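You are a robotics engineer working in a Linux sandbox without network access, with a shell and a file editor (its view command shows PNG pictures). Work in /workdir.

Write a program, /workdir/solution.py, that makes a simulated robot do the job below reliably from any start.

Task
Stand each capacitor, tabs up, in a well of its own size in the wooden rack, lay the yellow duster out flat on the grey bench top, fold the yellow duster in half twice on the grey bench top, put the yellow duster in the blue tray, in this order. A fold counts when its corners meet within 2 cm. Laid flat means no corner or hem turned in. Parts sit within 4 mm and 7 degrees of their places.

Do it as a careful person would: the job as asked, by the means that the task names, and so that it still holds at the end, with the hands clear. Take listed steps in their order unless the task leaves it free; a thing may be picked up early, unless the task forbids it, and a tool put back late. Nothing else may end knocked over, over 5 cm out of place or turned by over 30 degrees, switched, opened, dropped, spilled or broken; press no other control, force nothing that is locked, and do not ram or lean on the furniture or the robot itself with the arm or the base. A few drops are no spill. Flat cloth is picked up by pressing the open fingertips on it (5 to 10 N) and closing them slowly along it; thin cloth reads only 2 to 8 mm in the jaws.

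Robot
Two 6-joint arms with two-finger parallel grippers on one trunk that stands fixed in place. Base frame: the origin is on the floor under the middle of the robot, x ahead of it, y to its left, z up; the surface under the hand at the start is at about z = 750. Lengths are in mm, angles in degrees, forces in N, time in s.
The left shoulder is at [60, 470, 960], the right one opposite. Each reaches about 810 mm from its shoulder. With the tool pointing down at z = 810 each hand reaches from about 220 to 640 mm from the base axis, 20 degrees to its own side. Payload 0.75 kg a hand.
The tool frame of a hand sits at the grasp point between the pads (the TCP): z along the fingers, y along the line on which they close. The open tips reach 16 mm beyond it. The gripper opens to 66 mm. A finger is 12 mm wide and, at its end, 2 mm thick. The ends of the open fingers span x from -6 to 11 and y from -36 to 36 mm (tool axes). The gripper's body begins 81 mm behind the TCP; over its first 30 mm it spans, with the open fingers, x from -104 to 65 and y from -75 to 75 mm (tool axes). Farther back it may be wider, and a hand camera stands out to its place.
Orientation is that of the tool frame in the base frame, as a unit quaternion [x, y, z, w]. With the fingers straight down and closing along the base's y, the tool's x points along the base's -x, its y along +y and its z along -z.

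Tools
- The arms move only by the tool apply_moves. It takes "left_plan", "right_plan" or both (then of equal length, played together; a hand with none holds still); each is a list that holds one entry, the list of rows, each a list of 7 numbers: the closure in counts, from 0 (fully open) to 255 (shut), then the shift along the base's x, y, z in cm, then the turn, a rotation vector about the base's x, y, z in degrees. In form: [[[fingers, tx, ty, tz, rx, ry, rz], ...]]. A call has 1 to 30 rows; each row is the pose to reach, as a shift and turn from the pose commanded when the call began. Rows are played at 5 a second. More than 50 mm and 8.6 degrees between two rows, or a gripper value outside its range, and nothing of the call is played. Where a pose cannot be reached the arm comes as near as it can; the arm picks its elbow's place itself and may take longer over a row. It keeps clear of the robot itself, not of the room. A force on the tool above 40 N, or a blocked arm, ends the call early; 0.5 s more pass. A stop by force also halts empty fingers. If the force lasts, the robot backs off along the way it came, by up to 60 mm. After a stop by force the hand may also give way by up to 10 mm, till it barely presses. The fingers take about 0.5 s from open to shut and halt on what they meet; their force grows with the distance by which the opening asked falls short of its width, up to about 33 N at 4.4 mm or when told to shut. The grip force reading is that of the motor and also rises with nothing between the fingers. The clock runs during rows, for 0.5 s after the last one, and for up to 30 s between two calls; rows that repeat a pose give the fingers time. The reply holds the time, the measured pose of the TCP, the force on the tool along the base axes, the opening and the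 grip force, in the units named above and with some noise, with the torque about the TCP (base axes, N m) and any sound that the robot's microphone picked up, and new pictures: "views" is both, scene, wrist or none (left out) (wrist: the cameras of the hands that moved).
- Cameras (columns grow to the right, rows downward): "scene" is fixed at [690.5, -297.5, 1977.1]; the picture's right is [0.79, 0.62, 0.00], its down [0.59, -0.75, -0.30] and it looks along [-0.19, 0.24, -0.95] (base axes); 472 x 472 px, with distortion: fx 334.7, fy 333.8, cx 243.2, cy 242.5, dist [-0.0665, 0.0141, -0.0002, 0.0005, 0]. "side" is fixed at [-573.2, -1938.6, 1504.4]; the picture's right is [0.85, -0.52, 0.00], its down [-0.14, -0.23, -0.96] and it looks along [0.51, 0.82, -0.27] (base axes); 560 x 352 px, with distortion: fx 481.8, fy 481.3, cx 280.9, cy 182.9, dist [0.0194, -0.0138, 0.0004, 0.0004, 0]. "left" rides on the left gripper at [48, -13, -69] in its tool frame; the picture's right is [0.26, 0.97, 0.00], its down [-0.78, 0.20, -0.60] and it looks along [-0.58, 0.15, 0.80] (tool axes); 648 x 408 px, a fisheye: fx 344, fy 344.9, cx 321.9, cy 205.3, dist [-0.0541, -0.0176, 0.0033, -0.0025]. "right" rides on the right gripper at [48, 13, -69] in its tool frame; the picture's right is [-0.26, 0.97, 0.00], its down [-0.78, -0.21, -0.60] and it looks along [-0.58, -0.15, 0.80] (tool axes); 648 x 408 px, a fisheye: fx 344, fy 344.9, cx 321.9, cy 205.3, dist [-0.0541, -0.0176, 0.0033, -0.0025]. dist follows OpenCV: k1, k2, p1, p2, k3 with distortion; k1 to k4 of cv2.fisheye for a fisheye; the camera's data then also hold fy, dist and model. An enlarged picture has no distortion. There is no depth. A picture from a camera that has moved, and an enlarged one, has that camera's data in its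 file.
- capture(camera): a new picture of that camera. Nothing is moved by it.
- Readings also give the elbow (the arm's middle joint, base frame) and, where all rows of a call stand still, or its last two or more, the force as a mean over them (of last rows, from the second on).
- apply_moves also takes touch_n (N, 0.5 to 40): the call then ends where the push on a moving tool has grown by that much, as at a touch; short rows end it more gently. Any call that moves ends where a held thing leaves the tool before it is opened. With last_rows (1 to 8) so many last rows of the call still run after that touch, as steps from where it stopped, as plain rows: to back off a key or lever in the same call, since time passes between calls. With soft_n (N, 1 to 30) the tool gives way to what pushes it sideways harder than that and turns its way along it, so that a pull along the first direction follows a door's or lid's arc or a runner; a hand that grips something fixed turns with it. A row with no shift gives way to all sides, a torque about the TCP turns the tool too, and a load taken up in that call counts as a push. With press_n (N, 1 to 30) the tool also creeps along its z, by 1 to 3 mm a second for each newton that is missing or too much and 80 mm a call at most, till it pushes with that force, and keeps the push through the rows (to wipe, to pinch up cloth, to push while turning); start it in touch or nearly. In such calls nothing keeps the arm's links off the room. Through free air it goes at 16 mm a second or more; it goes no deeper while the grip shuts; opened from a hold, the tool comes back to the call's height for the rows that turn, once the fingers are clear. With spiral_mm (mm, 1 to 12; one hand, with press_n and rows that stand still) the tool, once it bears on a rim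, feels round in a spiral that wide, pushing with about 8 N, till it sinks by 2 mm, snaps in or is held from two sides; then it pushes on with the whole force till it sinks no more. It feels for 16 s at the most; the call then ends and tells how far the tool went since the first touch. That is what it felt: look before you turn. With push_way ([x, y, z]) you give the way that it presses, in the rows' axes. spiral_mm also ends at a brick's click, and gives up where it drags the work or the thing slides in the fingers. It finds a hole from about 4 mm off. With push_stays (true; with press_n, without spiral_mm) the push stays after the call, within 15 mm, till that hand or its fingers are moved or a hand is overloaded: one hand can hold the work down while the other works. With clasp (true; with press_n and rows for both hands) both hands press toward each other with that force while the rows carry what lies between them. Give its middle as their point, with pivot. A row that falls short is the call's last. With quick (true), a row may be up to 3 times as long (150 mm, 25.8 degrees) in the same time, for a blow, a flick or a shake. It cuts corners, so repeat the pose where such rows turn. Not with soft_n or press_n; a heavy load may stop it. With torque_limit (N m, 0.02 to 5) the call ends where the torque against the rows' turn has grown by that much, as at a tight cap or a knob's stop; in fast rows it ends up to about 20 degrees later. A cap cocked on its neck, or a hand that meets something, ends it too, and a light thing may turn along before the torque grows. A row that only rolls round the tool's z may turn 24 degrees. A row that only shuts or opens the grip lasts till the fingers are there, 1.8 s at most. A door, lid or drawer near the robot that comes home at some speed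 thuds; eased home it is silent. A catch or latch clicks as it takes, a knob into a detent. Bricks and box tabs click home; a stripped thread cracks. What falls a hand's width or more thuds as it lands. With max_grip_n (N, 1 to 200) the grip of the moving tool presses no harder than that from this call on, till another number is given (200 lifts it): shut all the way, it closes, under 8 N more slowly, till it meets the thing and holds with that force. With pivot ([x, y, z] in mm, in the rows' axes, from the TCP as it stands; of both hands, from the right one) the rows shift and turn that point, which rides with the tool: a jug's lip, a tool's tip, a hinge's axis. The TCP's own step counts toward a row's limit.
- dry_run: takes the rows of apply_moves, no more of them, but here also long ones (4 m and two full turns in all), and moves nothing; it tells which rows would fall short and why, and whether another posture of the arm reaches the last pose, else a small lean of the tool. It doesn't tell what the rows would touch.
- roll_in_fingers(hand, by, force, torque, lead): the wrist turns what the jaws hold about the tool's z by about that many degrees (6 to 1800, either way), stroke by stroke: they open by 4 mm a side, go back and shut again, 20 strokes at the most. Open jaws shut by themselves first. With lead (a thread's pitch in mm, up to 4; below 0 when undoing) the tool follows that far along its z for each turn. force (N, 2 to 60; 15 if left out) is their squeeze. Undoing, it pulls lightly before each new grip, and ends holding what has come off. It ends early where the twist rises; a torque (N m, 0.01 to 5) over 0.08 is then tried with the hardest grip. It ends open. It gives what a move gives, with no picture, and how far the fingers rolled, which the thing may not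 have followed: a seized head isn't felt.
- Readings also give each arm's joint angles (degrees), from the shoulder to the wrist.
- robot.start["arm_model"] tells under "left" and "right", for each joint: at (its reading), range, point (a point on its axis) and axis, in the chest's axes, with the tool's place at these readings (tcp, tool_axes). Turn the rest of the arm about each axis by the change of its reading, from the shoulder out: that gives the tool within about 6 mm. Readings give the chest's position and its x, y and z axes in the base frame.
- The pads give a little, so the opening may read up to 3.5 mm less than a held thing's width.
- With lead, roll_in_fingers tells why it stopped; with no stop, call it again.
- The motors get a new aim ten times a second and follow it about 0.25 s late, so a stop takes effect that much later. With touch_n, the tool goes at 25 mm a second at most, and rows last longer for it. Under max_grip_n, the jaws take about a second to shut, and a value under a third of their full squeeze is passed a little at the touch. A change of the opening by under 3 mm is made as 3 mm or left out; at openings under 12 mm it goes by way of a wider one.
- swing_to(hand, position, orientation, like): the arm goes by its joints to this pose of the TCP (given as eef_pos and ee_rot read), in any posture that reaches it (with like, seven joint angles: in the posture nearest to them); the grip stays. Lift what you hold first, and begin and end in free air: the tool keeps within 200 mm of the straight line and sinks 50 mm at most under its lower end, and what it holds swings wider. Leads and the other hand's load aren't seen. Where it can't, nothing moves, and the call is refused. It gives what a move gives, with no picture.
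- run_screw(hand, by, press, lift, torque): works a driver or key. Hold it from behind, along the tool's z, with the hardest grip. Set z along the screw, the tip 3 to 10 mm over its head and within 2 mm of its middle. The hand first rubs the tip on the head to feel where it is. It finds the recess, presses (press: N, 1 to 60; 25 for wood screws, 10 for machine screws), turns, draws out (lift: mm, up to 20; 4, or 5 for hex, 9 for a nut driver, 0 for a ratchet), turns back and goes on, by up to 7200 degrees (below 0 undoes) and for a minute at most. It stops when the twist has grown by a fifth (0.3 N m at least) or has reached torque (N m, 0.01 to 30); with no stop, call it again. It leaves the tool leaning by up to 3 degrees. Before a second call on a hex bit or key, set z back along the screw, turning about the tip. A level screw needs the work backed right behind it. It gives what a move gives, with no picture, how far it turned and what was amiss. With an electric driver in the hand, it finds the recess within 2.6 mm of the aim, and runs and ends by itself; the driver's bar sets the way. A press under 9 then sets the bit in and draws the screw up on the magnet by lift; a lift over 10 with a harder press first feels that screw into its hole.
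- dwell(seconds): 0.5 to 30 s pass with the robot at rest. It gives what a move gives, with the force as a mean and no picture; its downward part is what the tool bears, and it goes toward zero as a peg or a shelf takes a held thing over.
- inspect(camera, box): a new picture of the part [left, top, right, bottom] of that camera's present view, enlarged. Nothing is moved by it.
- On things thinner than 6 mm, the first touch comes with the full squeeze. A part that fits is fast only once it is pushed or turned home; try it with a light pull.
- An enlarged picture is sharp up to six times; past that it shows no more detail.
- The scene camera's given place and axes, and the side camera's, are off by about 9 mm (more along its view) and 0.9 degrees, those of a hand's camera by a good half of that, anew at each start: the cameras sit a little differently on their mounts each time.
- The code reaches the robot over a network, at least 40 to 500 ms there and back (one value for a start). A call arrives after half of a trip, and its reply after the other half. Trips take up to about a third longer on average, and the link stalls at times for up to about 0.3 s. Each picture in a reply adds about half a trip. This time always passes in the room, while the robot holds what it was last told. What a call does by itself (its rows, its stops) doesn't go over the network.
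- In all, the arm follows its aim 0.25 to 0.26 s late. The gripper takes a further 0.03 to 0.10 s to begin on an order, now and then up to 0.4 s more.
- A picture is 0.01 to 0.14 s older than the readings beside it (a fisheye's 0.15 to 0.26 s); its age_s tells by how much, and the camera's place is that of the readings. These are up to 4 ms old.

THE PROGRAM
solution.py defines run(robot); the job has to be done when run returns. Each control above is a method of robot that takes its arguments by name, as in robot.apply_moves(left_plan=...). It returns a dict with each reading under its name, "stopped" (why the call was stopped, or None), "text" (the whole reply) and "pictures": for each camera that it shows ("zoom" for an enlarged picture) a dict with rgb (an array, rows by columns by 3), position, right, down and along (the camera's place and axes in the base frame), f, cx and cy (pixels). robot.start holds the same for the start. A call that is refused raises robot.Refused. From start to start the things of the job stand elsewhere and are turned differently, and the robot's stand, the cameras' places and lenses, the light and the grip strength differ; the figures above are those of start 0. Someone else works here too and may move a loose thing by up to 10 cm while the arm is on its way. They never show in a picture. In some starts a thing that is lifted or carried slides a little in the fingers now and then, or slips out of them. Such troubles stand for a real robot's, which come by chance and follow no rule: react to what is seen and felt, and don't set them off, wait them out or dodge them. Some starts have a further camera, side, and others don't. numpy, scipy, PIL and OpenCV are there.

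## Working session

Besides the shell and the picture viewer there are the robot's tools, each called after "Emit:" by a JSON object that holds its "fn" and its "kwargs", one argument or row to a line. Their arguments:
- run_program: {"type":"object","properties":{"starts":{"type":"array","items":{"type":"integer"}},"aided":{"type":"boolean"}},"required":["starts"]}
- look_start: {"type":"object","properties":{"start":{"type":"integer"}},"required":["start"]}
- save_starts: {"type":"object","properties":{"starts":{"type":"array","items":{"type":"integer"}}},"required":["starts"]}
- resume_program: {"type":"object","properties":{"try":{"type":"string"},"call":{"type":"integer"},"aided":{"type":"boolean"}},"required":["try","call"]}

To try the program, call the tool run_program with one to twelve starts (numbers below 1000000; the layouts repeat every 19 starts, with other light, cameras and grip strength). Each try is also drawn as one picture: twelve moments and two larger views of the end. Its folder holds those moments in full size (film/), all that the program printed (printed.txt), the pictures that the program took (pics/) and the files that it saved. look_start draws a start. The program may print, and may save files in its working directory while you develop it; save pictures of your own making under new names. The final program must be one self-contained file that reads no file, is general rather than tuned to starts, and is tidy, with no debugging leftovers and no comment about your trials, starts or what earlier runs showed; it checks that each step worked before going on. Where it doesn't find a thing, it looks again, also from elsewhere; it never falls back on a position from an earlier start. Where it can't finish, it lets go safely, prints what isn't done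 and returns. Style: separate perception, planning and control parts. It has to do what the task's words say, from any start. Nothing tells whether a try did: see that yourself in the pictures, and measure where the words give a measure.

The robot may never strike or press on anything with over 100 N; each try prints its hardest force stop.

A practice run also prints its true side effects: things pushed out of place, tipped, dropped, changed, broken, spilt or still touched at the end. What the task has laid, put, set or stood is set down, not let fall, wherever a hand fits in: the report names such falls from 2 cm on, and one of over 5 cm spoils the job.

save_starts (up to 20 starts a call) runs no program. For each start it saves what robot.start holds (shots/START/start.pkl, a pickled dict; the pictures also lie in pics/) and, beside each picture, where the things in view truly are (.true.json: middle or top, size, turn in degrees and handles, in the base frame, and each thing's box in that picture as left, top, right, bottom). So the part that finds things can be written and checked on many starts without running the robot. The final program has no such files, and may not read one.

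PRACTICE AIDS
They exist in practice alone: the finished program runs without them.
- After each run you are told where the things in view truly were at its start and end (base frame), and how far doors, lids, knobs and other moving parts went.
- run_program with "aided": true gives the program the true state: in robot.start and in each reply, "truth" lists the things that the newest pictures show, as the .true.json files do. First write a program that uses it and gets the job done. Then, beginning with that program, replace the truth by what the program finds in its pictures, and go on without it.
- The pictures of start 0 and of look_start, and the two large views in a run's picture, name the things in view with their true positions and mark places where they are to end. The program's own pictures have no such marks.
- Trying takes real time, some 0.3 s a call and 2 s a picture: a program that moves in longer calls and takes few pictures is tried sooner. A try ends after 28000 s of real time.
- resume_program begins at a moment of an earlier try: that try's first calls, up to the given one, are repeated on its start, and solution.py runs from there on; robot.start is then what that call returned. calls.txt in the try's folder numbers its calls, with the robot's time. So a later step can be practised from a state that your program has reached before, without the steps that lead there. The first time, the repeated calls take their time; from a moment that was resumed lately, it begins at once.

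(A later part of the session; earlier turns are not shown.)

View /workdir/v/a.png

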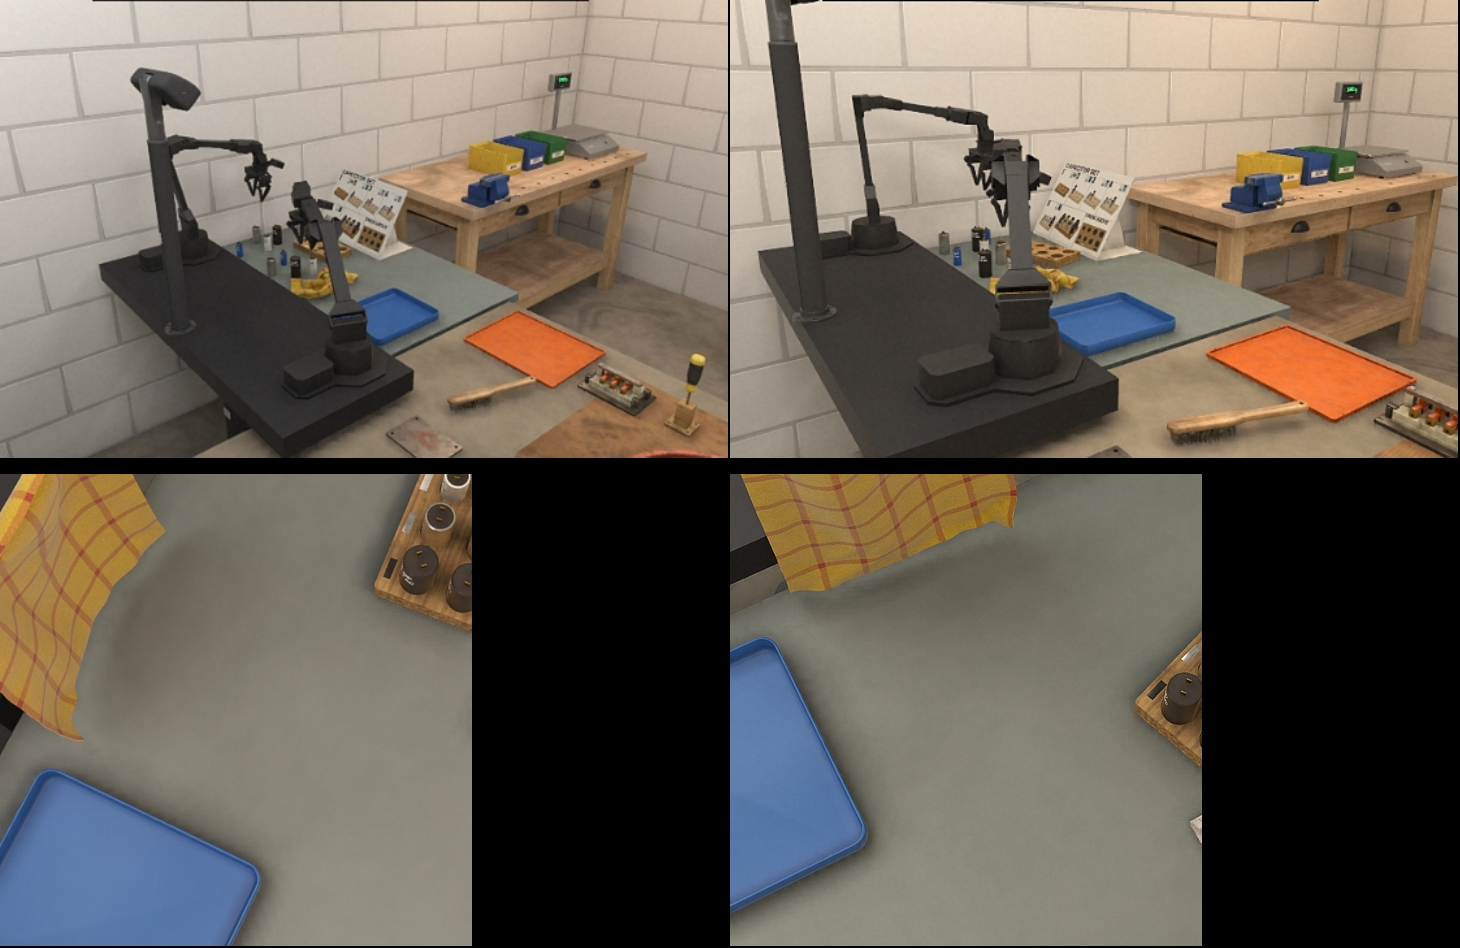

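```bash
cd /workdir && wc -l src/*.py && cat src/l_spreading.py
```

```text
    62 src/a_head.py
   291 src/b_geometry.py
   308 src/c_perception.py
   258 src/d_capacitors.py
   257 src/e_duster.py
    92 src/f_calibration.py
   337 src/g_planning.py
   389 src/gb_duster_plans.py
   287 src/h_control.py
   116 src/j_survey.py
   203 src/k_racking.py
   313 src/l_spreading.py
   122 src/m_folding.py
    28 src/z_run.py
  3063 total


# ======================================================================================================
# The job: looking at the duster, and what the fingers do on it
# ======================================================================================================

def look_at_duster(rig, room, level=CLOTH_Z, view=None):
    """The duster's footprint from the scene camera; the hands' cameras fill in what their arms hide."""
    def masked(view, hidden):
        return view, hidden | view.covered_by(np.vstack([rack_points(room.rack, 2), at_height(rack_points(room.rack, 2), BENCH_Z)]))

    view = view or rig.overview()
    whole = Footprint([masked(view, hidden_by_arms(rig, view))], Grid(at_level(room.bench, level), BENCH_SIZE + (60, 0), 3.0))
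    if not whole.cloth.any():
        raise Trouble('the duster is not in sight')
    low, high = whole.points.min(0) - 45, whole.points.max(0) + 45
    grid = Grid(make_pose((low + high) / 2), high - low, 1.0)
    view = rig.overview(np.vstack(whole.outlines)[:, None] + circle(25, 8)[0])
    pictures = [masked(view, hidden_by_arms(rig, view))]
    footprint = Footprint(pictures, grid)
    if len(footprint.unseen_border()) > 20:
        footprint = Footprint(pictures + [masked(*hand_view(rig, arm)) for arm in rig.arms], grid)
    return footprint


def holds_cloth(arm):
    return arm.closure == closure_for(0) and arm.opening > 0.9


def check_holds(*arms):
    if not all(holds_cloth(arm) for arm in arms):
        raise Trouble('the duster is not in the fingers')


def carry_duster(rig, routes, speed=150.0):
    rig.move(routes, speed=speed, spin=40.0, free=False)
    check_holds(*routes)


def high_pose(arm, pose, height=TRAVEL_Z):
    """The pose above this one from which an empty hand passes over everything."""
    tip = carry(pose, TIP)
    high = within_reach(arm.model, at_height(tip, max(height, tip[2])), pose[:3, :3])
    return pose if high is None else high


def go_empty(rig, goals):
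    """Takes empty hands to these poses, over the things on the bench."""
    rig.move({arm: [high_pose(arm, arm.pose), *joint_route(arm, high_pose(arm, arm.pose), high_pose(arm, pose)), pose]
              for arm, pose in goals.items()}, speed=220.0, spin=55.0)


def stand_back(rig, *arms):
    for arm in arms or rig.arms:
        arm.closure = min(arm.closure, closure_for(30))
    go_empty(rig, {arm: resting_pose(arm.side) for arm in arms or rig.arms})


def look_afresh(rig, room, level=CLOTH_Z):
    """Takes the hands out of the way, follows the tray and the rack if these have been moved, and finds the duster."""
    stand_back(rig)
    view = rig.overview()
    follow_furniture(rig, room, view)
    return look_at_duster(rig, room, level, view)


def hover(rig, touches):
    for touch in touches:
        touch.arm.closure = closure_for(touch.opening)
    go_empty(rig, {touch.arm: touch.hover() for touch in touches})


def aim(rig, touches, footprint, window=80):
    """Takes the hands over their places, and corrects these by their own cameras; tells if the duster is still there."""
    hover(rig, touches)
    drifts = [footprint.drift(*hand_view(rig, touch.arm), touch.point, window) for touch in touches]
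    seen = [drift for drift in drifts if drift is not None]
    for touch, drift in zip(touches, drifts if seen else ()):
        touch.point = touch.point + (seen[0] if drift is None else drift)
    return bool(seen)


def press_on(rig, touches, force):
    rig.move({touch.arm: [touch.pose(15), touch.pose(4)] for touch in touches}, speed=80, free=False)
    rig.press({touch.arm: [touch.pose()] * 3 for touch in touches}, force)


def slide_along(rig, touches, shares, force, openings=None):
    return rig.press({touch.arm: [touch.pose(0, share) for share in shares] for touch in touches}, force, openings)


def gather(rig, touches, force):
    """Closes the pressed fingertips slowly along the duster, and eases the push so that they shut on the pleats."""
    rows = np.outer(np.linspace(1, 0, 9)[1:], [touch.opening for touch in touches])
    for _ in range(4):                       # a call ends early when the cloth gives way between the fingers
        rows = rows[min(len(rows) - 1, np.sum(rows.max(1) > max(touch.arm.opening for touch in touches) - 2)):]
        if not slide_along(rig, touches, ramp(-rows[:, 0], -touches[0].opening, -18), force, rows)['stopped']:
            break
    for lighter in (2, -1):
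        slide_along(rig, touches, [1] * 3, lighter)


def pinch_up(rig, touches, force):
    """Gathers a pleat in each hand, and lifts the pleats a little."""
    press_on(rig, touches, force)
    gather(rig, touches, force)
    carry_duster(rig, {touch.arm: [touch.pose(12, 1)] for touch in touches}, speed=30)


def lift_off(rig, *arms):
    routes = {arm: [high_pose(arm, shifted(arm.pose, 22 * (UP - arm.pose[:3, 2])), 0.0)] for arm in arms}
    for _ in range(3):
        with suppress(Slip):                 # the cloth is meant to stay behind
            return rig.move(routes, speed=100, free=False)


def open_pleats(rig, touches):
    """Sets the pleats down, and opens the pressed fingers to draw them flat."""
    press_on(rig, touches, 4)
    opening = touches[0].opening
    slide_along(rig, touches, np.r_[np.linspace(0, 1, 7)[1:], 1, 1], 4, np.r_[np.linspace(8, opening, 6)[1:], [opening] * 3])
    rig.press({touch.arm: [touch.arm.pose] * 2 for touch in touches}, 0)
    lift_off(rig, *(touch.arm for touch in touches))


def drag(rig, touches):
    """Slides the duster along under the pressed fingertips."""
    hover(rig, touches)
    press_on(rig, touches, 2)
    rows = int(max(np.linalg.norm(touch.slide) for touch in touches) / 9) + 2
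    slide_along(rig, touches, np.r_[np.linspace(0, 1, rows)[1:], 1, 1], 2)
    lift_off(rig, *(touch.arm for touch in touches))


def release(rig, *arms):
    rig.grip({arm: 30.0 for arm in arms})
    lift_off(rig, *arms)


# ======================================================================================================
# The job: laying the duster out flat
# ======================================================================================================

def hang_up(rig, room, arm):
    """Lifts the duster by one hand till it hangs free, while the other one makes ready below."""
    other, pose = rig.other(arm), hanging_pose(room, arm)
    other.closure = 0.0
    start = high_pose(arm, arm.pose, 900.0)
    carry_duster(rig, {arm: [start, *joint_route(arm, start, pose)]}, speed=180)
    go_empty(rig, {other: side_views(room, other, arm.tip - 430 * UP)[0]})


def look_at_hang(rig, room, holder):
    """The free hand looks at the hanging duster from several sides; gives its silhouettes and its lowest tip."""
    arm, tip = rig.other(holder), holder.tip - 430 * UP
    for _ in range(2):
        silhouettes, poses = [], side_views(room, arm, tip)
        for pose in min((poses, poses[::-1]), key=lambda order: separation(order[0], arm.pose)[1]):
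            rig.go(arm, pose, speed=200, spin=45)
            silhouettes.append(Silhouette(*hand_view(rig, arm), holder.tip))
        tip, former = lowest_tip(silhouettes, holder.tip), tip
        if tip[2] < former[2] + 60:
            break
    return silhouettes, tip


def take_lowest_corner(rig, room, holder):
    """The free hand grips the corner that hangs lowest; if that hangs broadside on, or is missed, the duster is turned."""
    arm = rig.other(holder)
    for turns, hanging_yaw in enumerate(HANGING_YAWS):
        if turns:
            carry_duster(rig, {holder: joint_route(holder, holder.pose, hanging_pose(room, holder, hanging_yaw))})
        grip = lowest_grip(room, arm, *look_at_hang(rig, room, holder))
        if grip is None:
            continue
        width, point, yaw = grip
        if turns == 0 and width > 28 and yaw < 75:
            continue
        rig.go(arm, level_hand(arm, point, 100, yaw), speed=200, spin=45)
        rig.go(arm, level_hand(arm, point, -5, yaw), speed=90)
        rig.grip({arm: 0.0})
        if holds_cloth(arm):
            return
        arm.closure = 0.0
        rig.go(arm, level_hand(arm, point, 130, yaw))
    raise Trouble('the fingers miss the lowest corner')


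def hold_level(rig, room, holder, x, z, yaws):
    """Brings the two hands, one above the other, to the same height, with the duster just slack between them."""
    arms, middle = rig.arms, lane(room)[1] + 20
    span = 0.93 * np.linalg.norm(holder.tip - rig.other(holder).tip)
    half_way = {arm: np.r_[x - 40, middle + arm.sign * 0.35 * span, z + 70 + (0.33 if arm is holder else -0.33) * span,
                           -75 * arm.sign, 65] for arm in arms}
    stops = [[np.r_[arm.tip, degrees_of(arm.pose[:3, 2]), 85] for arm in arms], [half_way[arm] for arm in arms],
             [np.r_[x, middle + arm.sign * span / 2, z, yaw, 35] for arm, yaw in zip(arms, yaws)]]
    carry_duster(rig, pair_routes(room, arms, stops))
    return span


def hold_by_diagonal(rig, room, holder):
    """Passes the duster from hand to hand till they hold opposite corners; gives the upper hand, and how often it was passed."""
    for passes in range(5):
        hang_up(rig, room, holder)
        take_lowest_corner(rig, room, holder)
        if np.linalg.norm(rig.left.tip - rig.right.tip) > 0.78 * np.hypot(*DUSTER_SIZE):
            return holder, passes
        hold_level(rig, room, holder, lane(room)[0] + 140, 1100.0, (-55, 55))
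        rig.grip({holder: FULL_OPENING})
        rig.go(holder, shifted(holder.pose, (0, 120 * holder.sign, 30)))
        holder = rig.other(holder)
    raise Trouble('the duster does not hang out')


def lay_from_diagonal(rig, room, holder, keeper):
    """Lays the duster down as two triangles whose tips trail; gives the pinch for one of these, and the footprint."""
    near, middle = lane(room)
    yaws = [(10 if arm is keeper else -55) * arm.sign for arm in rig.arms]
    span = hold_level(rig, room, holder, near + 220, 1060.0, yaws)
    right = middle - (235 if keeper is rig.left else 205)
    path = ((220, 1060, 35), (310, 1010, 35), (290, 950, 30), (190, 880, 20), (90, 815, 10), (20, 775, 5))
    carry_duster(rig, pair_routes(room, rig.arms, [
        [(near + x, right + span, z, yaws[0], lean), (near + x, right, max(z, OVER_TRAY_Z), yaws[1], lean)] for x, z, lean in path]))
    footprint = look_at_duster(rig, room)
    touch = apex_touch(room, rig.arms, footprint, keeper)
    if touch is None:
        raise Trouble('no third corner of the duster lies open')
    return touch, footprint


def raise_edge(rig, room):
    """Lifts the duster by the short edge between the hands till it hangs free."""
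    (near, middle), (left, right) = lane(room), rig.arms
    centre, yaw = (left.tip + right.tip) / 2, degrees_of(left.tip - right.tip) - 90
    start = [np.r_[arm.tip + 30 * UP, degrees_of(arm.pose[:3, 1]) - 90, 25] for arm in rig.arms]
    stops = [start, abreast(*centre[:2], 880, 35, 0.7 * yaw), abreast(near + 140, middle, 1060, 55, 0.1 * yaw),
             abreast(near + 12, middle, 1150, 70)]
    carry_duster(rig, pair_routes(room, rig.arms, stops))


def lay_away(rig, room):
    """Lays the hanging duster out away from the robot, after a stroke over the bench that unrolls its free corners."""
    near, middle = lane(room)

    def along(*path):
        return pair_routes(room, rig.arms, [abreast(near + x, middle, z, lean) for x, z, lean in path])

    hang = 12, 1150, 70
    carry_duster(rig, along(hang, (30, 1110, 70), (110, 1050, 70), (330, 1030, 70), (300, 1100, 72), (240, 1150, 72), hang), 200)
    touches = far_edge_touches(room, rig.arms)
    end = touches[0].point[0] - near
    carry_duster(rig, along(hang, (22, 1118, 70), (52, 1080, 70), (end - 170, 945, 60), (end - 45, 810, 42), (end - 10, 775, 38)), 130)
    open_pleats(rig, touches)
    drag(rig, smoothing_touches(room, rig.arms, look_afresh(rig, room)))


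def take_by_short_edge(rig, room, footprint):
    """Gets from any heap to a pleat in each hand, at the two ends of a short edge.

    Only a pleat that was pinched on a flat corner lets that corner lie flat again, so it takes two such.
    """
    touch = first_touch(room, rig.arms, footprint)
    hover(rig, [touch])
    pinch_up(rig, [touch], 10)
    for lays in range(5):
        holder, passes = hold_by_diagonal(rig, room, touch.arm)
        keeper = holder if lays > 0 and passes == 0 else None
        touch, footprint = lay_from_diagonal(rig, room, holder, keeper)
        other = rig.other(touch.arm)
        release(rig, *([touch.arm] if other is keeper else rig.arms))
        if other is not keeper:
            stand_back(rig, other)
        if not aim(rig, [touch], footprint):
            raise Trouble('the duster is not where it was')
        pinch_up(rig, [touch], 7)
        if other is keeper:
            return
    raise Trouble('the duster does not open out')


def put_down(rig, room):
    """Lets the duster down on the bench anyhow, if a hand holds it."""
    holder = max(filter(holds_cloth, rig.arms), key=lambda arm: arm.tip[2], default=None)
    if holder is not None:
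        other, (near, middle), sign = rig.other(holder), lane(room), holder.sign
        rig.grip({other: FULL_OPENING})
        stand_back(rig, other)
        route = single_route(room, holder, [(near + 240, middle - 70 * sign, 1220, -50 * sign, 60),
                                            (near + 45, middle + 100 * sign, 775, -50 * sign, 10)])
        start = high_pose(holder, holder.pose, 900.0)
        rig.move({holder: [start, *joint_route(holder, start, route[0]), *route]}, free=False)
        release(rig, holder)


def lay_out_flat(rig, room):
    for attempt in range(12):
        try:
            put_down(rig, room)
            footprint = look_afresh(rig, room)
            if lies_flat(footprint):
                return
            touches = far_corner_touches(room, rig.arms, footprint) if attempt % 3 else None
            if touches is None:
                take_by_short_edge(rig, room, footprint)
            elif aim(rig, touches, footprint):
                pinch_up(rig, touches, 7)
            else:
                continue
            raise_edge(rig, room)
            lay_away(rig, room)
        except Trouble as trouble:
            print(f'Taking the duster up anew: {trouble}.')
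    raise Trouble('the duster does not lie flat')
```

```bash
cd /workdir && cat src/gb_duster_plans.py
```

```text
# ======================================================================================================
# Planning: handling the duster
# ======================================================================================================

PLEAT_OPENING, PLEAT_TAIL, PLEAT_DEPTH = 44.0, 10.0, 13.0   # of a pinch at a corner: its width, and its distance from the edges
EDGE_SPAN = DUSTER_SIZE[1] - 2 * (PLEAT_TAIL + PLEAT_OPENING) + 6   # between two such pinches on a short edge
OVER_TRAY_Z = BENCH_Z + TRAY_SIZE[2] + 45    # a corner that is held this high does not catch on the tray


def tip_pose(point, axes):
    return make_pose(np.asarray(point, float) - axes @ TIP, axes)


def tilted_axes(yaw, lean, tilt):
    """Axes of a hand whose fingers are swung to its left by `tilt` degrees."""
    return turn(np.radians(tilt) * heading(np.radians(yaw))) @ tool_axes(yaw, lean)


def degrees_of(vector):
    return float(np.degrees(bearing(vector)))


def hands_gap(first, second, opening=20.0):
    """How near two hands come to each other."""
    points = hand_points(opening)
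    return cKDTree(carry(first, points)).query(carry(second, points))[0].min()


def within_reach(model, point, axes):
    """The pose with the fingertips at `point` that is tilted outward from these axes as little as the arm needs, or None."""
    outward = unit(at_height(point - model.chain.shoulder, 0.0))
    for tilt in np.radians(np.arange(0, 76, 3)):
        pose = tip_pose(point, turn(tilt * np.cross(outward, UP)) @ axes)
        if ease_of(model, pose) > 8:
            return pose
    return None


def carrying_pose(room, arm, point, yaw, lean, tilt=0.0):
    """A pose with the fingertips at `point` or, if something is in the way there, above it."""
    axes = tilted_axes(yaw, lean, tilt)
    for rise in np.arange(0.0, 160.0, 4.0):
        pose = within_reach(arm.model, point + rise * UP, axes)
        if pose is not None and room.clearance(pose, 10.0) > 5:
            return pose
    raise Trouble(f'the {arm.side} hand does not get to {np.round(point)}')


def finely(stops, spacing=45.0):
    """Rows of numbers that begin with a point, with more put in so that the points are `spacing` apart at most."""
    stops = np.array(stops, float)
    rows = [stops[:1]]
    for first, second in zip(stops, stops[1:]):
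        rows.append(np.linspace(first, second, int(np.linalg.norm((second - first)[..., :3], axis=-1).max() / spacing) + 2)[1:])
    return np.concatenate(rows)


def single_route(room, arm, stops):
    """Poses through stops of x, y, z of the fingertips, yaw, lean and perhaps tilt."""
    return [carrying_pose(room, arm, stop[:3], *stop[3:]) for stop in finely(stops)]


def pair_routes(room, arms, stops):
    """Routes for two hands through stops that each hold x, y, z, yaw, lean and perhaps tilt for both; the hands lean apart as needed."""
    routes = {arm: [] for arm in arms}
    for stop in finely(stops):
        across = np.cross(UP, unit(at_height(stop[1, :3] - stop[0, :3], 0.0)))
        for spread in np.radians(np.arange(0, 41, 4)):
            poses = [carrying_pose(room, arm, each[:3], *each[3:]) for arm, each in zip(arms, stop)]
            poses = [within_reach(arm.model, carry(pose, TIP), turn(way * spread * across) @ pose[:3, :3])
                     for arm, pose, way in zip(arms, poses, (-1, 1))]
            if all(pose is not None for pose in poses) and hands_gap(*poses) > 16:
                break
        else:
            raise Trouble('the hands would meet')
        for arm, pose in zip(arms, poses):
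            routes[arm].append(pose)
    return routes


def abreast(x, y, z, lean, yaw=0.0):
    """A stop for the left and the right hand that hold a short edge across `yaw`."""
    left = EDGE_SPAN / 2 * heading(np.radians(yaw + 90))
    return [np.r_[(x, y, z) + way * left, yaw - 12 * way, lean] for way in (1, -1)]


def joint_route(arm, start, end, count=10):
    """Poses from one near the present pose to another, along which the joints turn evenly."""
    joints = [arm.model.joints_for(start, arm.joints), arm.model.joints_for(end)]
    if joints[0] is None or joints[1] is None:
        raise Trouble(f'the {arm.side} arm does not reach {np.round(end[:3, 3])}')
    return [arm.model.tool(each) for each in np.linspace(*joints, count + 1)[1:]]


@dataclass(eq=False)
class Touch:
    """How a hand comes down on the duster; its fingers close across `yaw`, and it slides by `slide` while it presses."""
    arm: object
    point: np.ndarray
    yaw: float
    lean: float = 0.0
    opening: float = PLEAT_OPENING
    slide: np.ndarray = field(default_factory=lambda: np.zeros(3))
    level: float = CLOTH_Z
    tilt: float = 0.0

    @property
    def way(self):
        return heading(np.radians(self.yaw))

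    @property
    def left(self):
        return np.cross(UP, self.way)

    def pose(self, height=0.0, share=0.0):
        axes = tilted_axes(self.yaw, self.lean, self.tilt)
        lower_edge = TIP + (5 * np.clip(self.lean / 10, -1, 1), 0, 0)
        return make_pose(at_height(self.point + share * self.slide, self.level + height) - axes @ lower_edge, axes)

    def hover(self):
        pose = self.pose(20) @ make_pose((0, 0, -40))
        return within_reach(self.arm.model, carry(pose, TIP), pose[:3, :3])

    def possible(self, room, ease):
        return (all(ease_of(self.arm.model, self.pose(15, share)) > ease for share in (0, 1))
                and all(room.clearance(self.pose(0, share), self.opening) > 3 for share in (0, 0.7))
                and self.hover() is not None and room.clearance(self.hover(), self.opening) > 3)


def fitted(room, touch, play=0.0, least=-40.0):
    """The possible touch that is most like this one in its lean and, within `play` degrees, in its yaw; or None."""
    if room.in_tray(touch.point):
        room, touch = room.with_open_tray(), replace(touch, level=CLOTH_Z + TRAY_FLOOR_Z - BENCH_Z)
    ways = itertools.product(np.arange(-play, play + 1, 8.0), np.arange(-84.0, 85.0, 3.0), (9.0, 3.0))
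    for yaw, lean, ease in sorted(ways, key=lambda way: abs(way[0]) + abs(way[1]) - 2 * way[2]):
        changed = replace(touch, yaw=touch.yaw + yaw, lean=touch.lean + lean)
        if least <= changed.lean < 45 and changed.possible(room, ease):
            return changed
    return None


def corner_touch(arm, point, along, inward):
    """A pinch at the corner `point` that closes `along` one edge, with the hand facing out over that edge."""
    middle = point + along * (PLEAT_TAIL + PLEAT_OPENING / 2) + inward * PLEAT_DEPTH
    return Touch(arm, middle, degrees_of(-inward), 20.0)


def square_to(along, toward):
    """The level direction at right angles to `along` that points to the side of `toward`."""
    across = np.cross(UP, along)
    return across * np.sign(across @ toward)


def outward_touch(room, arms, corner, side):
    """A pinch at a corner that closes along one of its sides and faces out over it, by the hand of that end; or None."""
    along = corner.sides[side]
    inward = square_to(along, corner.inward)
    arm = arms[0] if np.cross(along, inward)[2] < 0 else arms[1]
    return fitted(room, corner_touch(arm, corner.point, along, inward), 24, least=-10.0)


def any_touch(room, arms, point, opening, yaws=()):
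    """A pinch at a point by whichever hand gets there best, with one of these yaws if any are given; or None."""
    touches = []
    for arm in arms:
        natural = degrees_of(point - arm.model.chain.shoulder)
        for yaw in yaws or natural + np.array([0, 40, -40, 90, -90]):
            touch = fitted(room, Touch(arm, point, yaw, 5.0, opening))
            if touch is not None:
                touches.append((abs(touch.lean) + 0.15 * abs(np.degrees(wrapped(np.radians(yaw - natural)))), touch))
    return min(touches, key=lambda each: each[0], default=(0, None))[1]


def lane(room):
    """The near end and the middle line of the strip between the tray and the rack on which the duster is handled."""
    right = carry(room.tray, box_corners(TRAY_SIZE))[:, 1].max()
    left = carry(room.rack, box_corners(RACK_SIZE))[:, 1].min()
    near = max(room.bench[0, 3] - BENCH_SIZE[0] / 2, STAND_FRONT + 58)
    return near, min(right + DUSTER_SIZE[1] / 2 + 18, (right + left) / 2)


LOWEST_LEVEL_Z = 925.0                       # a level hand at this height has its camera above the capacitors
HANGING_YAWS = (70.0, 32.0, 78.0, 45.0)      # of the hand that holds the duster up, in degrees inward
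LEVEL_YAWS = (95.0, 122.0, 66.0)             # of the hand that takes its lowest corner


def hanging_pose(room, arm, yaw=HANGING_YAWS[0]):
    """Where a hand holds the duster high enough for the other one to take its lowest corner."""
    return tip_pose((395.0, lane(room)[1] + 25 * (arm.sign - 0.6), 1380.0), tool_axes(-yaw * arm.sign, 85))


def level_hand(arm, point, distance=0.0, yaw=LEVEL_YAWS[0]):
    """A hand that points across the bench from its own side, at a point so far ahead of its TCP."""
    return make_pose(at_height(point, max(point[2], LOWEST_LEVEL_Z)), tool_axes(-yaw * arm.sign, 88)) @ make_pose((0, 0, -distance))


def workable(room, arm, *poses):
    return all(ease_of(arm.model, pose) > 4 and room.clearance(pose) > 4 for pose in poses)


def side_views(room, arm, point):
    """Poses from which a level hand sees `point` from different sides."""
    poses = []
    for yaw in sorted(LEVEL_YAWS):
        ways = itertools.product(np.linspace(yaw, LEVEL_YAWS[0], 6), (175, 150))
        poses += [next((pose for pose in (level_hand(arm, point, far, way) for way, far in ways) if workable(room, arm, pose)), None)]
    poses = [pose for pose in poses if pose is not None]
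    if len(poses) < 2:
        raise Trouble(f'the {arm.side} hand cannot look round the hanging duster')
    return poses


def lowest_grip(room, arm, silhouettes, tip):
    """The width, the place and the yaw of the narrowest way in which a level hand can grip the duster's lowest tip; or None."""
    middle, grips = place_above_tip(silhouettes, tip, max(tip[2] + 19, LOWEST_LEVEL_Z)), []
    for silhouette in silhouettes:
        ends = silhouette.section(middle)
        point = middle + (np.ptp(ends) < 58) * ends.mean() * silhouette.left
        for yaw in np.linspace(abs(degrees_of(middle - silhouette.origin)), LEVEL_YAWS[0], 5):
            if workable(room, arm, level_hand(arm, point, 100, yaw), level_hand(arm, point, -5, yaw)):
                grips.append((np.ptp(ends), point, yaw))
                break
    return min(grips, key=lambda grip: max(grip[0], 28.0) + 0.1 * abs(grip[2] - LEVEL_YAWS[0]), default=None)


def first_touch(room, arms, footprint):
    """How to take up a duster that lies anyhow: at a corner if one shows, else at an outlying part."""
    for corner in footprint.corners():
        along = corner.sides[np.argmax(np.abs(corner.sides[:, 1]))]
        wish = corner_touch(None, corner.point, along, square_to(along, corner.inward))
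        touch = any_touch(room, arms, wish.point + 4 * corner.inward, 40.0, (wish.yaw, wish.yaw - 180))
        if corner.likeness > 0.25 and touch is not None:
            return touch
    points = footprint.points[::97]
    inner = points[footprint.value(footprint.depth(), points) > 14]
    reach = flat_distance(inner, footprint.points.mean(0)) - np.maximum(0.0, inner[:, 0] - 480)
    for point in inner[np.argsort(-reach)][::4]:
        touch = any_touch(room, arms, point, 54.0)
        if touch is not None:
            return touch
    raise Trouble('the duster is out of reach')


def apex_touch(room, arms, footprint, keeper):
    """With the duster laid out from its diagonal: a pinch at one of its two tips; or None.

    It is the tip that a short edge joins to the keeper's corner, or with no keeper the one that lies on top.
    """
    tips = []
    for arm, corner, side in itertools.product(arms, footprint.corners(), (0, 1)):
        way, short, long = at_height(arm.tip - corner.point, 0.0), corner.sides[side], corner.sides[1 - side]
        if corner.likeness > 0.4 and 170 < np.linalg.norm(way) < 305 and unit(way) @ short > 0.93:
            touch = outward_touch(room, arms, corner, side)
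            if touch is not None and touch.arm is not arm:
                tips.append((3 * (arm is keeper) + footprint.follows(corner.point + 55 * short + 150 * long, long), touch))
    return max(tips, key=lambda tip: tip[0], default=(0, None))[1]


def far_corner_touches(room, arms, footprint):
    """Pinches at the two corners of a short edge that lies across, on the far side of the duster; or None."""
    corners = [corner for corner in footprint.corners() if corner.true]
    for left, right in itertools.permutations(corners, 2):
        along = unit(right.point - left.point)
        inward = np.cross(along, UP)
        if (-45 < flat_distance(left.point, right.point) - DUSTER_SIZE[1] < 12 and inward[0] < -0.6
                and min(left.inward @ unit(inward + along), right.inward @ unit(inward - along)) > 0.9):
            touches = [fitted(room, replace(corner_touch(arm, corner.point, way, inward), yaw=degrees_of(-inward) - 12 * arm.sign,
                                            lean=32.0, slide=way * PLEAT_OPENING / 2), 24)
                       for arm, corner, way in zip(arms, (left, right), (along, -along))]
            if all(touches) and hands_gap(*(touch.pose(0, 1) for touch in touches)) > 12:
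                return touches
    return None


def pair_fitted(room, choices, play):
    """The first of several choices of two touches that both hands can make at once."""
    for choice in choices:
        touches = [fitted(room, touch, play) for touch in choice]
        if all(touches) and min(hands_gap(*(touch.pose(0, share) for touch in touches)) for share in (0, 1)) > 12:
            return touches
    raise Trouble('the hands do not get to their places on the duster')


def far_edge_touches(room, arms):
    """Where the pleats on a short edge are set down and opened, as far out as the duster's length needs."""
    near, middle = lane(room)
    return pair_fitted(room, ([Touch(arm, np.array([near + x, middle + arm.sign * (EDGE_SPAN / 2 - 3), CLOTH_Z]), -12.0 * arm.sign, 36.0,
                                     slide=np.array([4, arm.sign * 0.75 * PLEAT_OPENING, 0])) for arm in arms]
                              for x in range(372, 280, -12)), 24)


def smoothing_touches(room, arms, footprint):
    """Strokes near the far corners of the open duster that draw it smooth, and wholly onto the bench."""
    near, middle = lane(room)
    points = footprint.points
    far, aside = np.percentile(points[:, 0], 99), np.median(points[:, 1])
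    shift = np.array([np.clip(near + 12 - np.percentile(points[:, 0], 0.3), 14, 70), np.clip(middle - aside, -30, 30), 0])
    return pair_fitted(room, ([Touch(arm, np.array([far - back, aside + arm.sign * (DUSTER_SIZE[1] / 2 - inset), CLOTH_Z]),
                                     -24.0 * arm.sign, 28.0, 40.0, shift + (0, 12 * arm.sign, 0)) for arm in arms]
                              for back in (30, 50, 75, 100) for inset in (32, 52)), 24)


def first_fold_touches(room, arms, footprint):
    """Pinches at the middles of the long edges."""
    right, left = footprint.halving_points(footprint.frame()[0][:3, 0], (13, 13))
    yaw = degrees_of(left - right)
    return pair_fitted(room, ([Touch(arms[0], left, yaw - 180, 12.0, 47.0), Touch(arms[1], right, yaw, lean, 47.0)]
                              for lean in (12.0, 24.0)), 0)


def second_fold_touches(room, arms, footprint, openings=(64.0, 64.0), tilts=(0.0, 0.0)):
    """Touches at the ends of the line that halves the folded duster: at its crease, and at its open edge."""
    far, near = footprint.halving_points(footprint.frame()[0][:3, 1], (17, 12))
    far = far - 4 * RIGHTWARD                # the left hand can't tilt at this end, so its lower half lands short
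    yaw = degrees_of(far - near)
    return pair_fitted(room, ([Touch(arm, point, yaw, lean, opening, tilt=tilt)
                               for arm, point, lean, opening, tilt in zip(arms, (far, near), (3.0, near_lean), openings, tilts)]
                              for near_lean in (22.0, 26.0, 30.0, 34.0)), 0)


def ridge_touches(room, arms, footprint):
    """Grips on the ends of the ridge, tilted to leave more to the right half, which goes round the outside of a bend as it is laid."""
    return second_fold_touches(room, arms, footprint, (44.0, 54.0), (-22.0, -10.0))


def moved_to(room, touch, point):
    moved = fitted(room, replace(touch, point=point))
    if moved is None:
        raise Trouble('the duster lies out of reach')
    return moved


def crease_routes(room, touches, travel, path, slack=0.0):
    """Routes for the hands that hold a crease which is to be laid down in the direction `travel`.

    A stop of the path has x, y and z of the crease's middle, how far each hand's fingers are tilted back, and the share
    of their lean that the hands keep.
    """
    between = carry(touches[0].pose(), TIP) - carry(touches[1].pose(), TIP)
    along = square_to(travel, between)
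    half, swing = (np.linalg.norm(between) - slack) / 2 * along, np.degrees(wrapped(bearing(along) - bearing(between)))
    backs = [-np.sign(heading(np.radians(touch.yaw + 90)) @ travel) for touch in touches]
    stops = [[np.r_[stop[:3] + way * half, touch.yaw + swing, touch.lean * stop[5], back * tilt]
              for touch, way, back, tilt in zip(touches, (1, -1), backs, stop[3:5])] for stop in np.array(path, float)]
    return pair_routes(room, [touch.arm for touch in touches], stops)


FIRST_HANG_X = 258.0
# Ahead of the place where the halves hang: x, z, and the tilt of the fingers. The hems touch down at a low angle.
FIRST_LAY = ((0, 951, 35), (22, 940, 58), (50, 921, 58), (80, 894, 58), (175, 800, 35), (207, 770, 22), (215, 765, 20))
# To the left of the lane's middle: y, z, the tilts of both hands, and the share of their lean.
SECOND_LAY = ((120, 910, 0, 30, 1), (120, 907, 5, 42, 0.45), (120, 905, 10, 55, 0), (105, 875, 10, 58, 0), (65, 840, 5, 58, 0),
              (12, 800, 0, 55, 0), (-22, 774, 0, 50, 0), (-30, 768, 0, 48, 0))


def first_fold_routes(room, touches):
    """The routes that lift the duster till its halves hang together, and those that lay them down away from the robot."""
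    x, y = (touches[0].point[0] + touches[1].point[0]) / 2, lane(room)[1]
    rise = ((x, 790, 0), (x - 10, 860, 0), (x - 60, 950, 0), (FIRST_HANG_X, FIRST_LAY[0][1], 0))
    lay = np.array(FIRST_LAY) + (FIRST_HANG_X, 0, 0)
    return [crease_routes(room, touches, AHEAD, [(x, y, z, tilt, tilt, 1) for x, z, tilt in path]) for path in (rise, lay)]


def second_fold_routes(room, touches):
    """The same for the halved duster, which is laid down toward the tray."""
    x, y, _ = (touches[0].point + touches[1].point) / 2
    lay = [(x, lane(room)[1] + aside, *rest) for aside, *rest in SECOND_LAY]
    rise = [(x, y, 790, 0, 0, 1), (x, y + 5, 830, 0, 5, 1), (x, y + 30, 915, 0, 15, 1), *lay[:3]]
    return [crease_routes(room, touches, RIGHTWARD, path, slack=3.0) for path in (rise, lay[2:])]


def crease_touch(room, arm, footprint):
    """A grip astride the middle of the folded duster's right edge, tilted so that the outer finger slides on the bench."""
    pose, _ = footprint.frame()
    point = footprint.chord(pose[:3, 3], pose[:3, 1])[0]
    return moved_to(room, Touch(arm, point, degrees_of(pose[:3, 0]), 5.0, 28.0, tilt=12.0), point)


def tray_route(room, touch):
    """The way on which the folded duster is drawn by its right edge over the tray's rim."""
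    turned = wrapped(yaw_of(room.tray), np.pi / 2)
    half = np.abs(carry(level_pose(0, 0, 0, yaw_of(room.tray) - turned), TRAY_SIZE / 2))[1]
    tray = level_pose(*room.tray[:2, 3], 0.0, turned)
    way = np.array([(-10, half + 25, 815), (0, half - 25, 815), (0, 30, 790), (0, -60, 766)])
    way = way[min(3, np.sum(way[:, 1] > carry(inverse(tray), touch.point)[1] - 20)):]
    stops = [np.r_[at_height(touch.point, touch.level + 37) + (10, -20, 0), touch.yaw, touch.lean, 20]]
    return single_route(room.with_open_tray(), touch.arm, stops + [np.r_[carry(tray, stop), np.degrees(turned), 5, 25] for stop in way])
```

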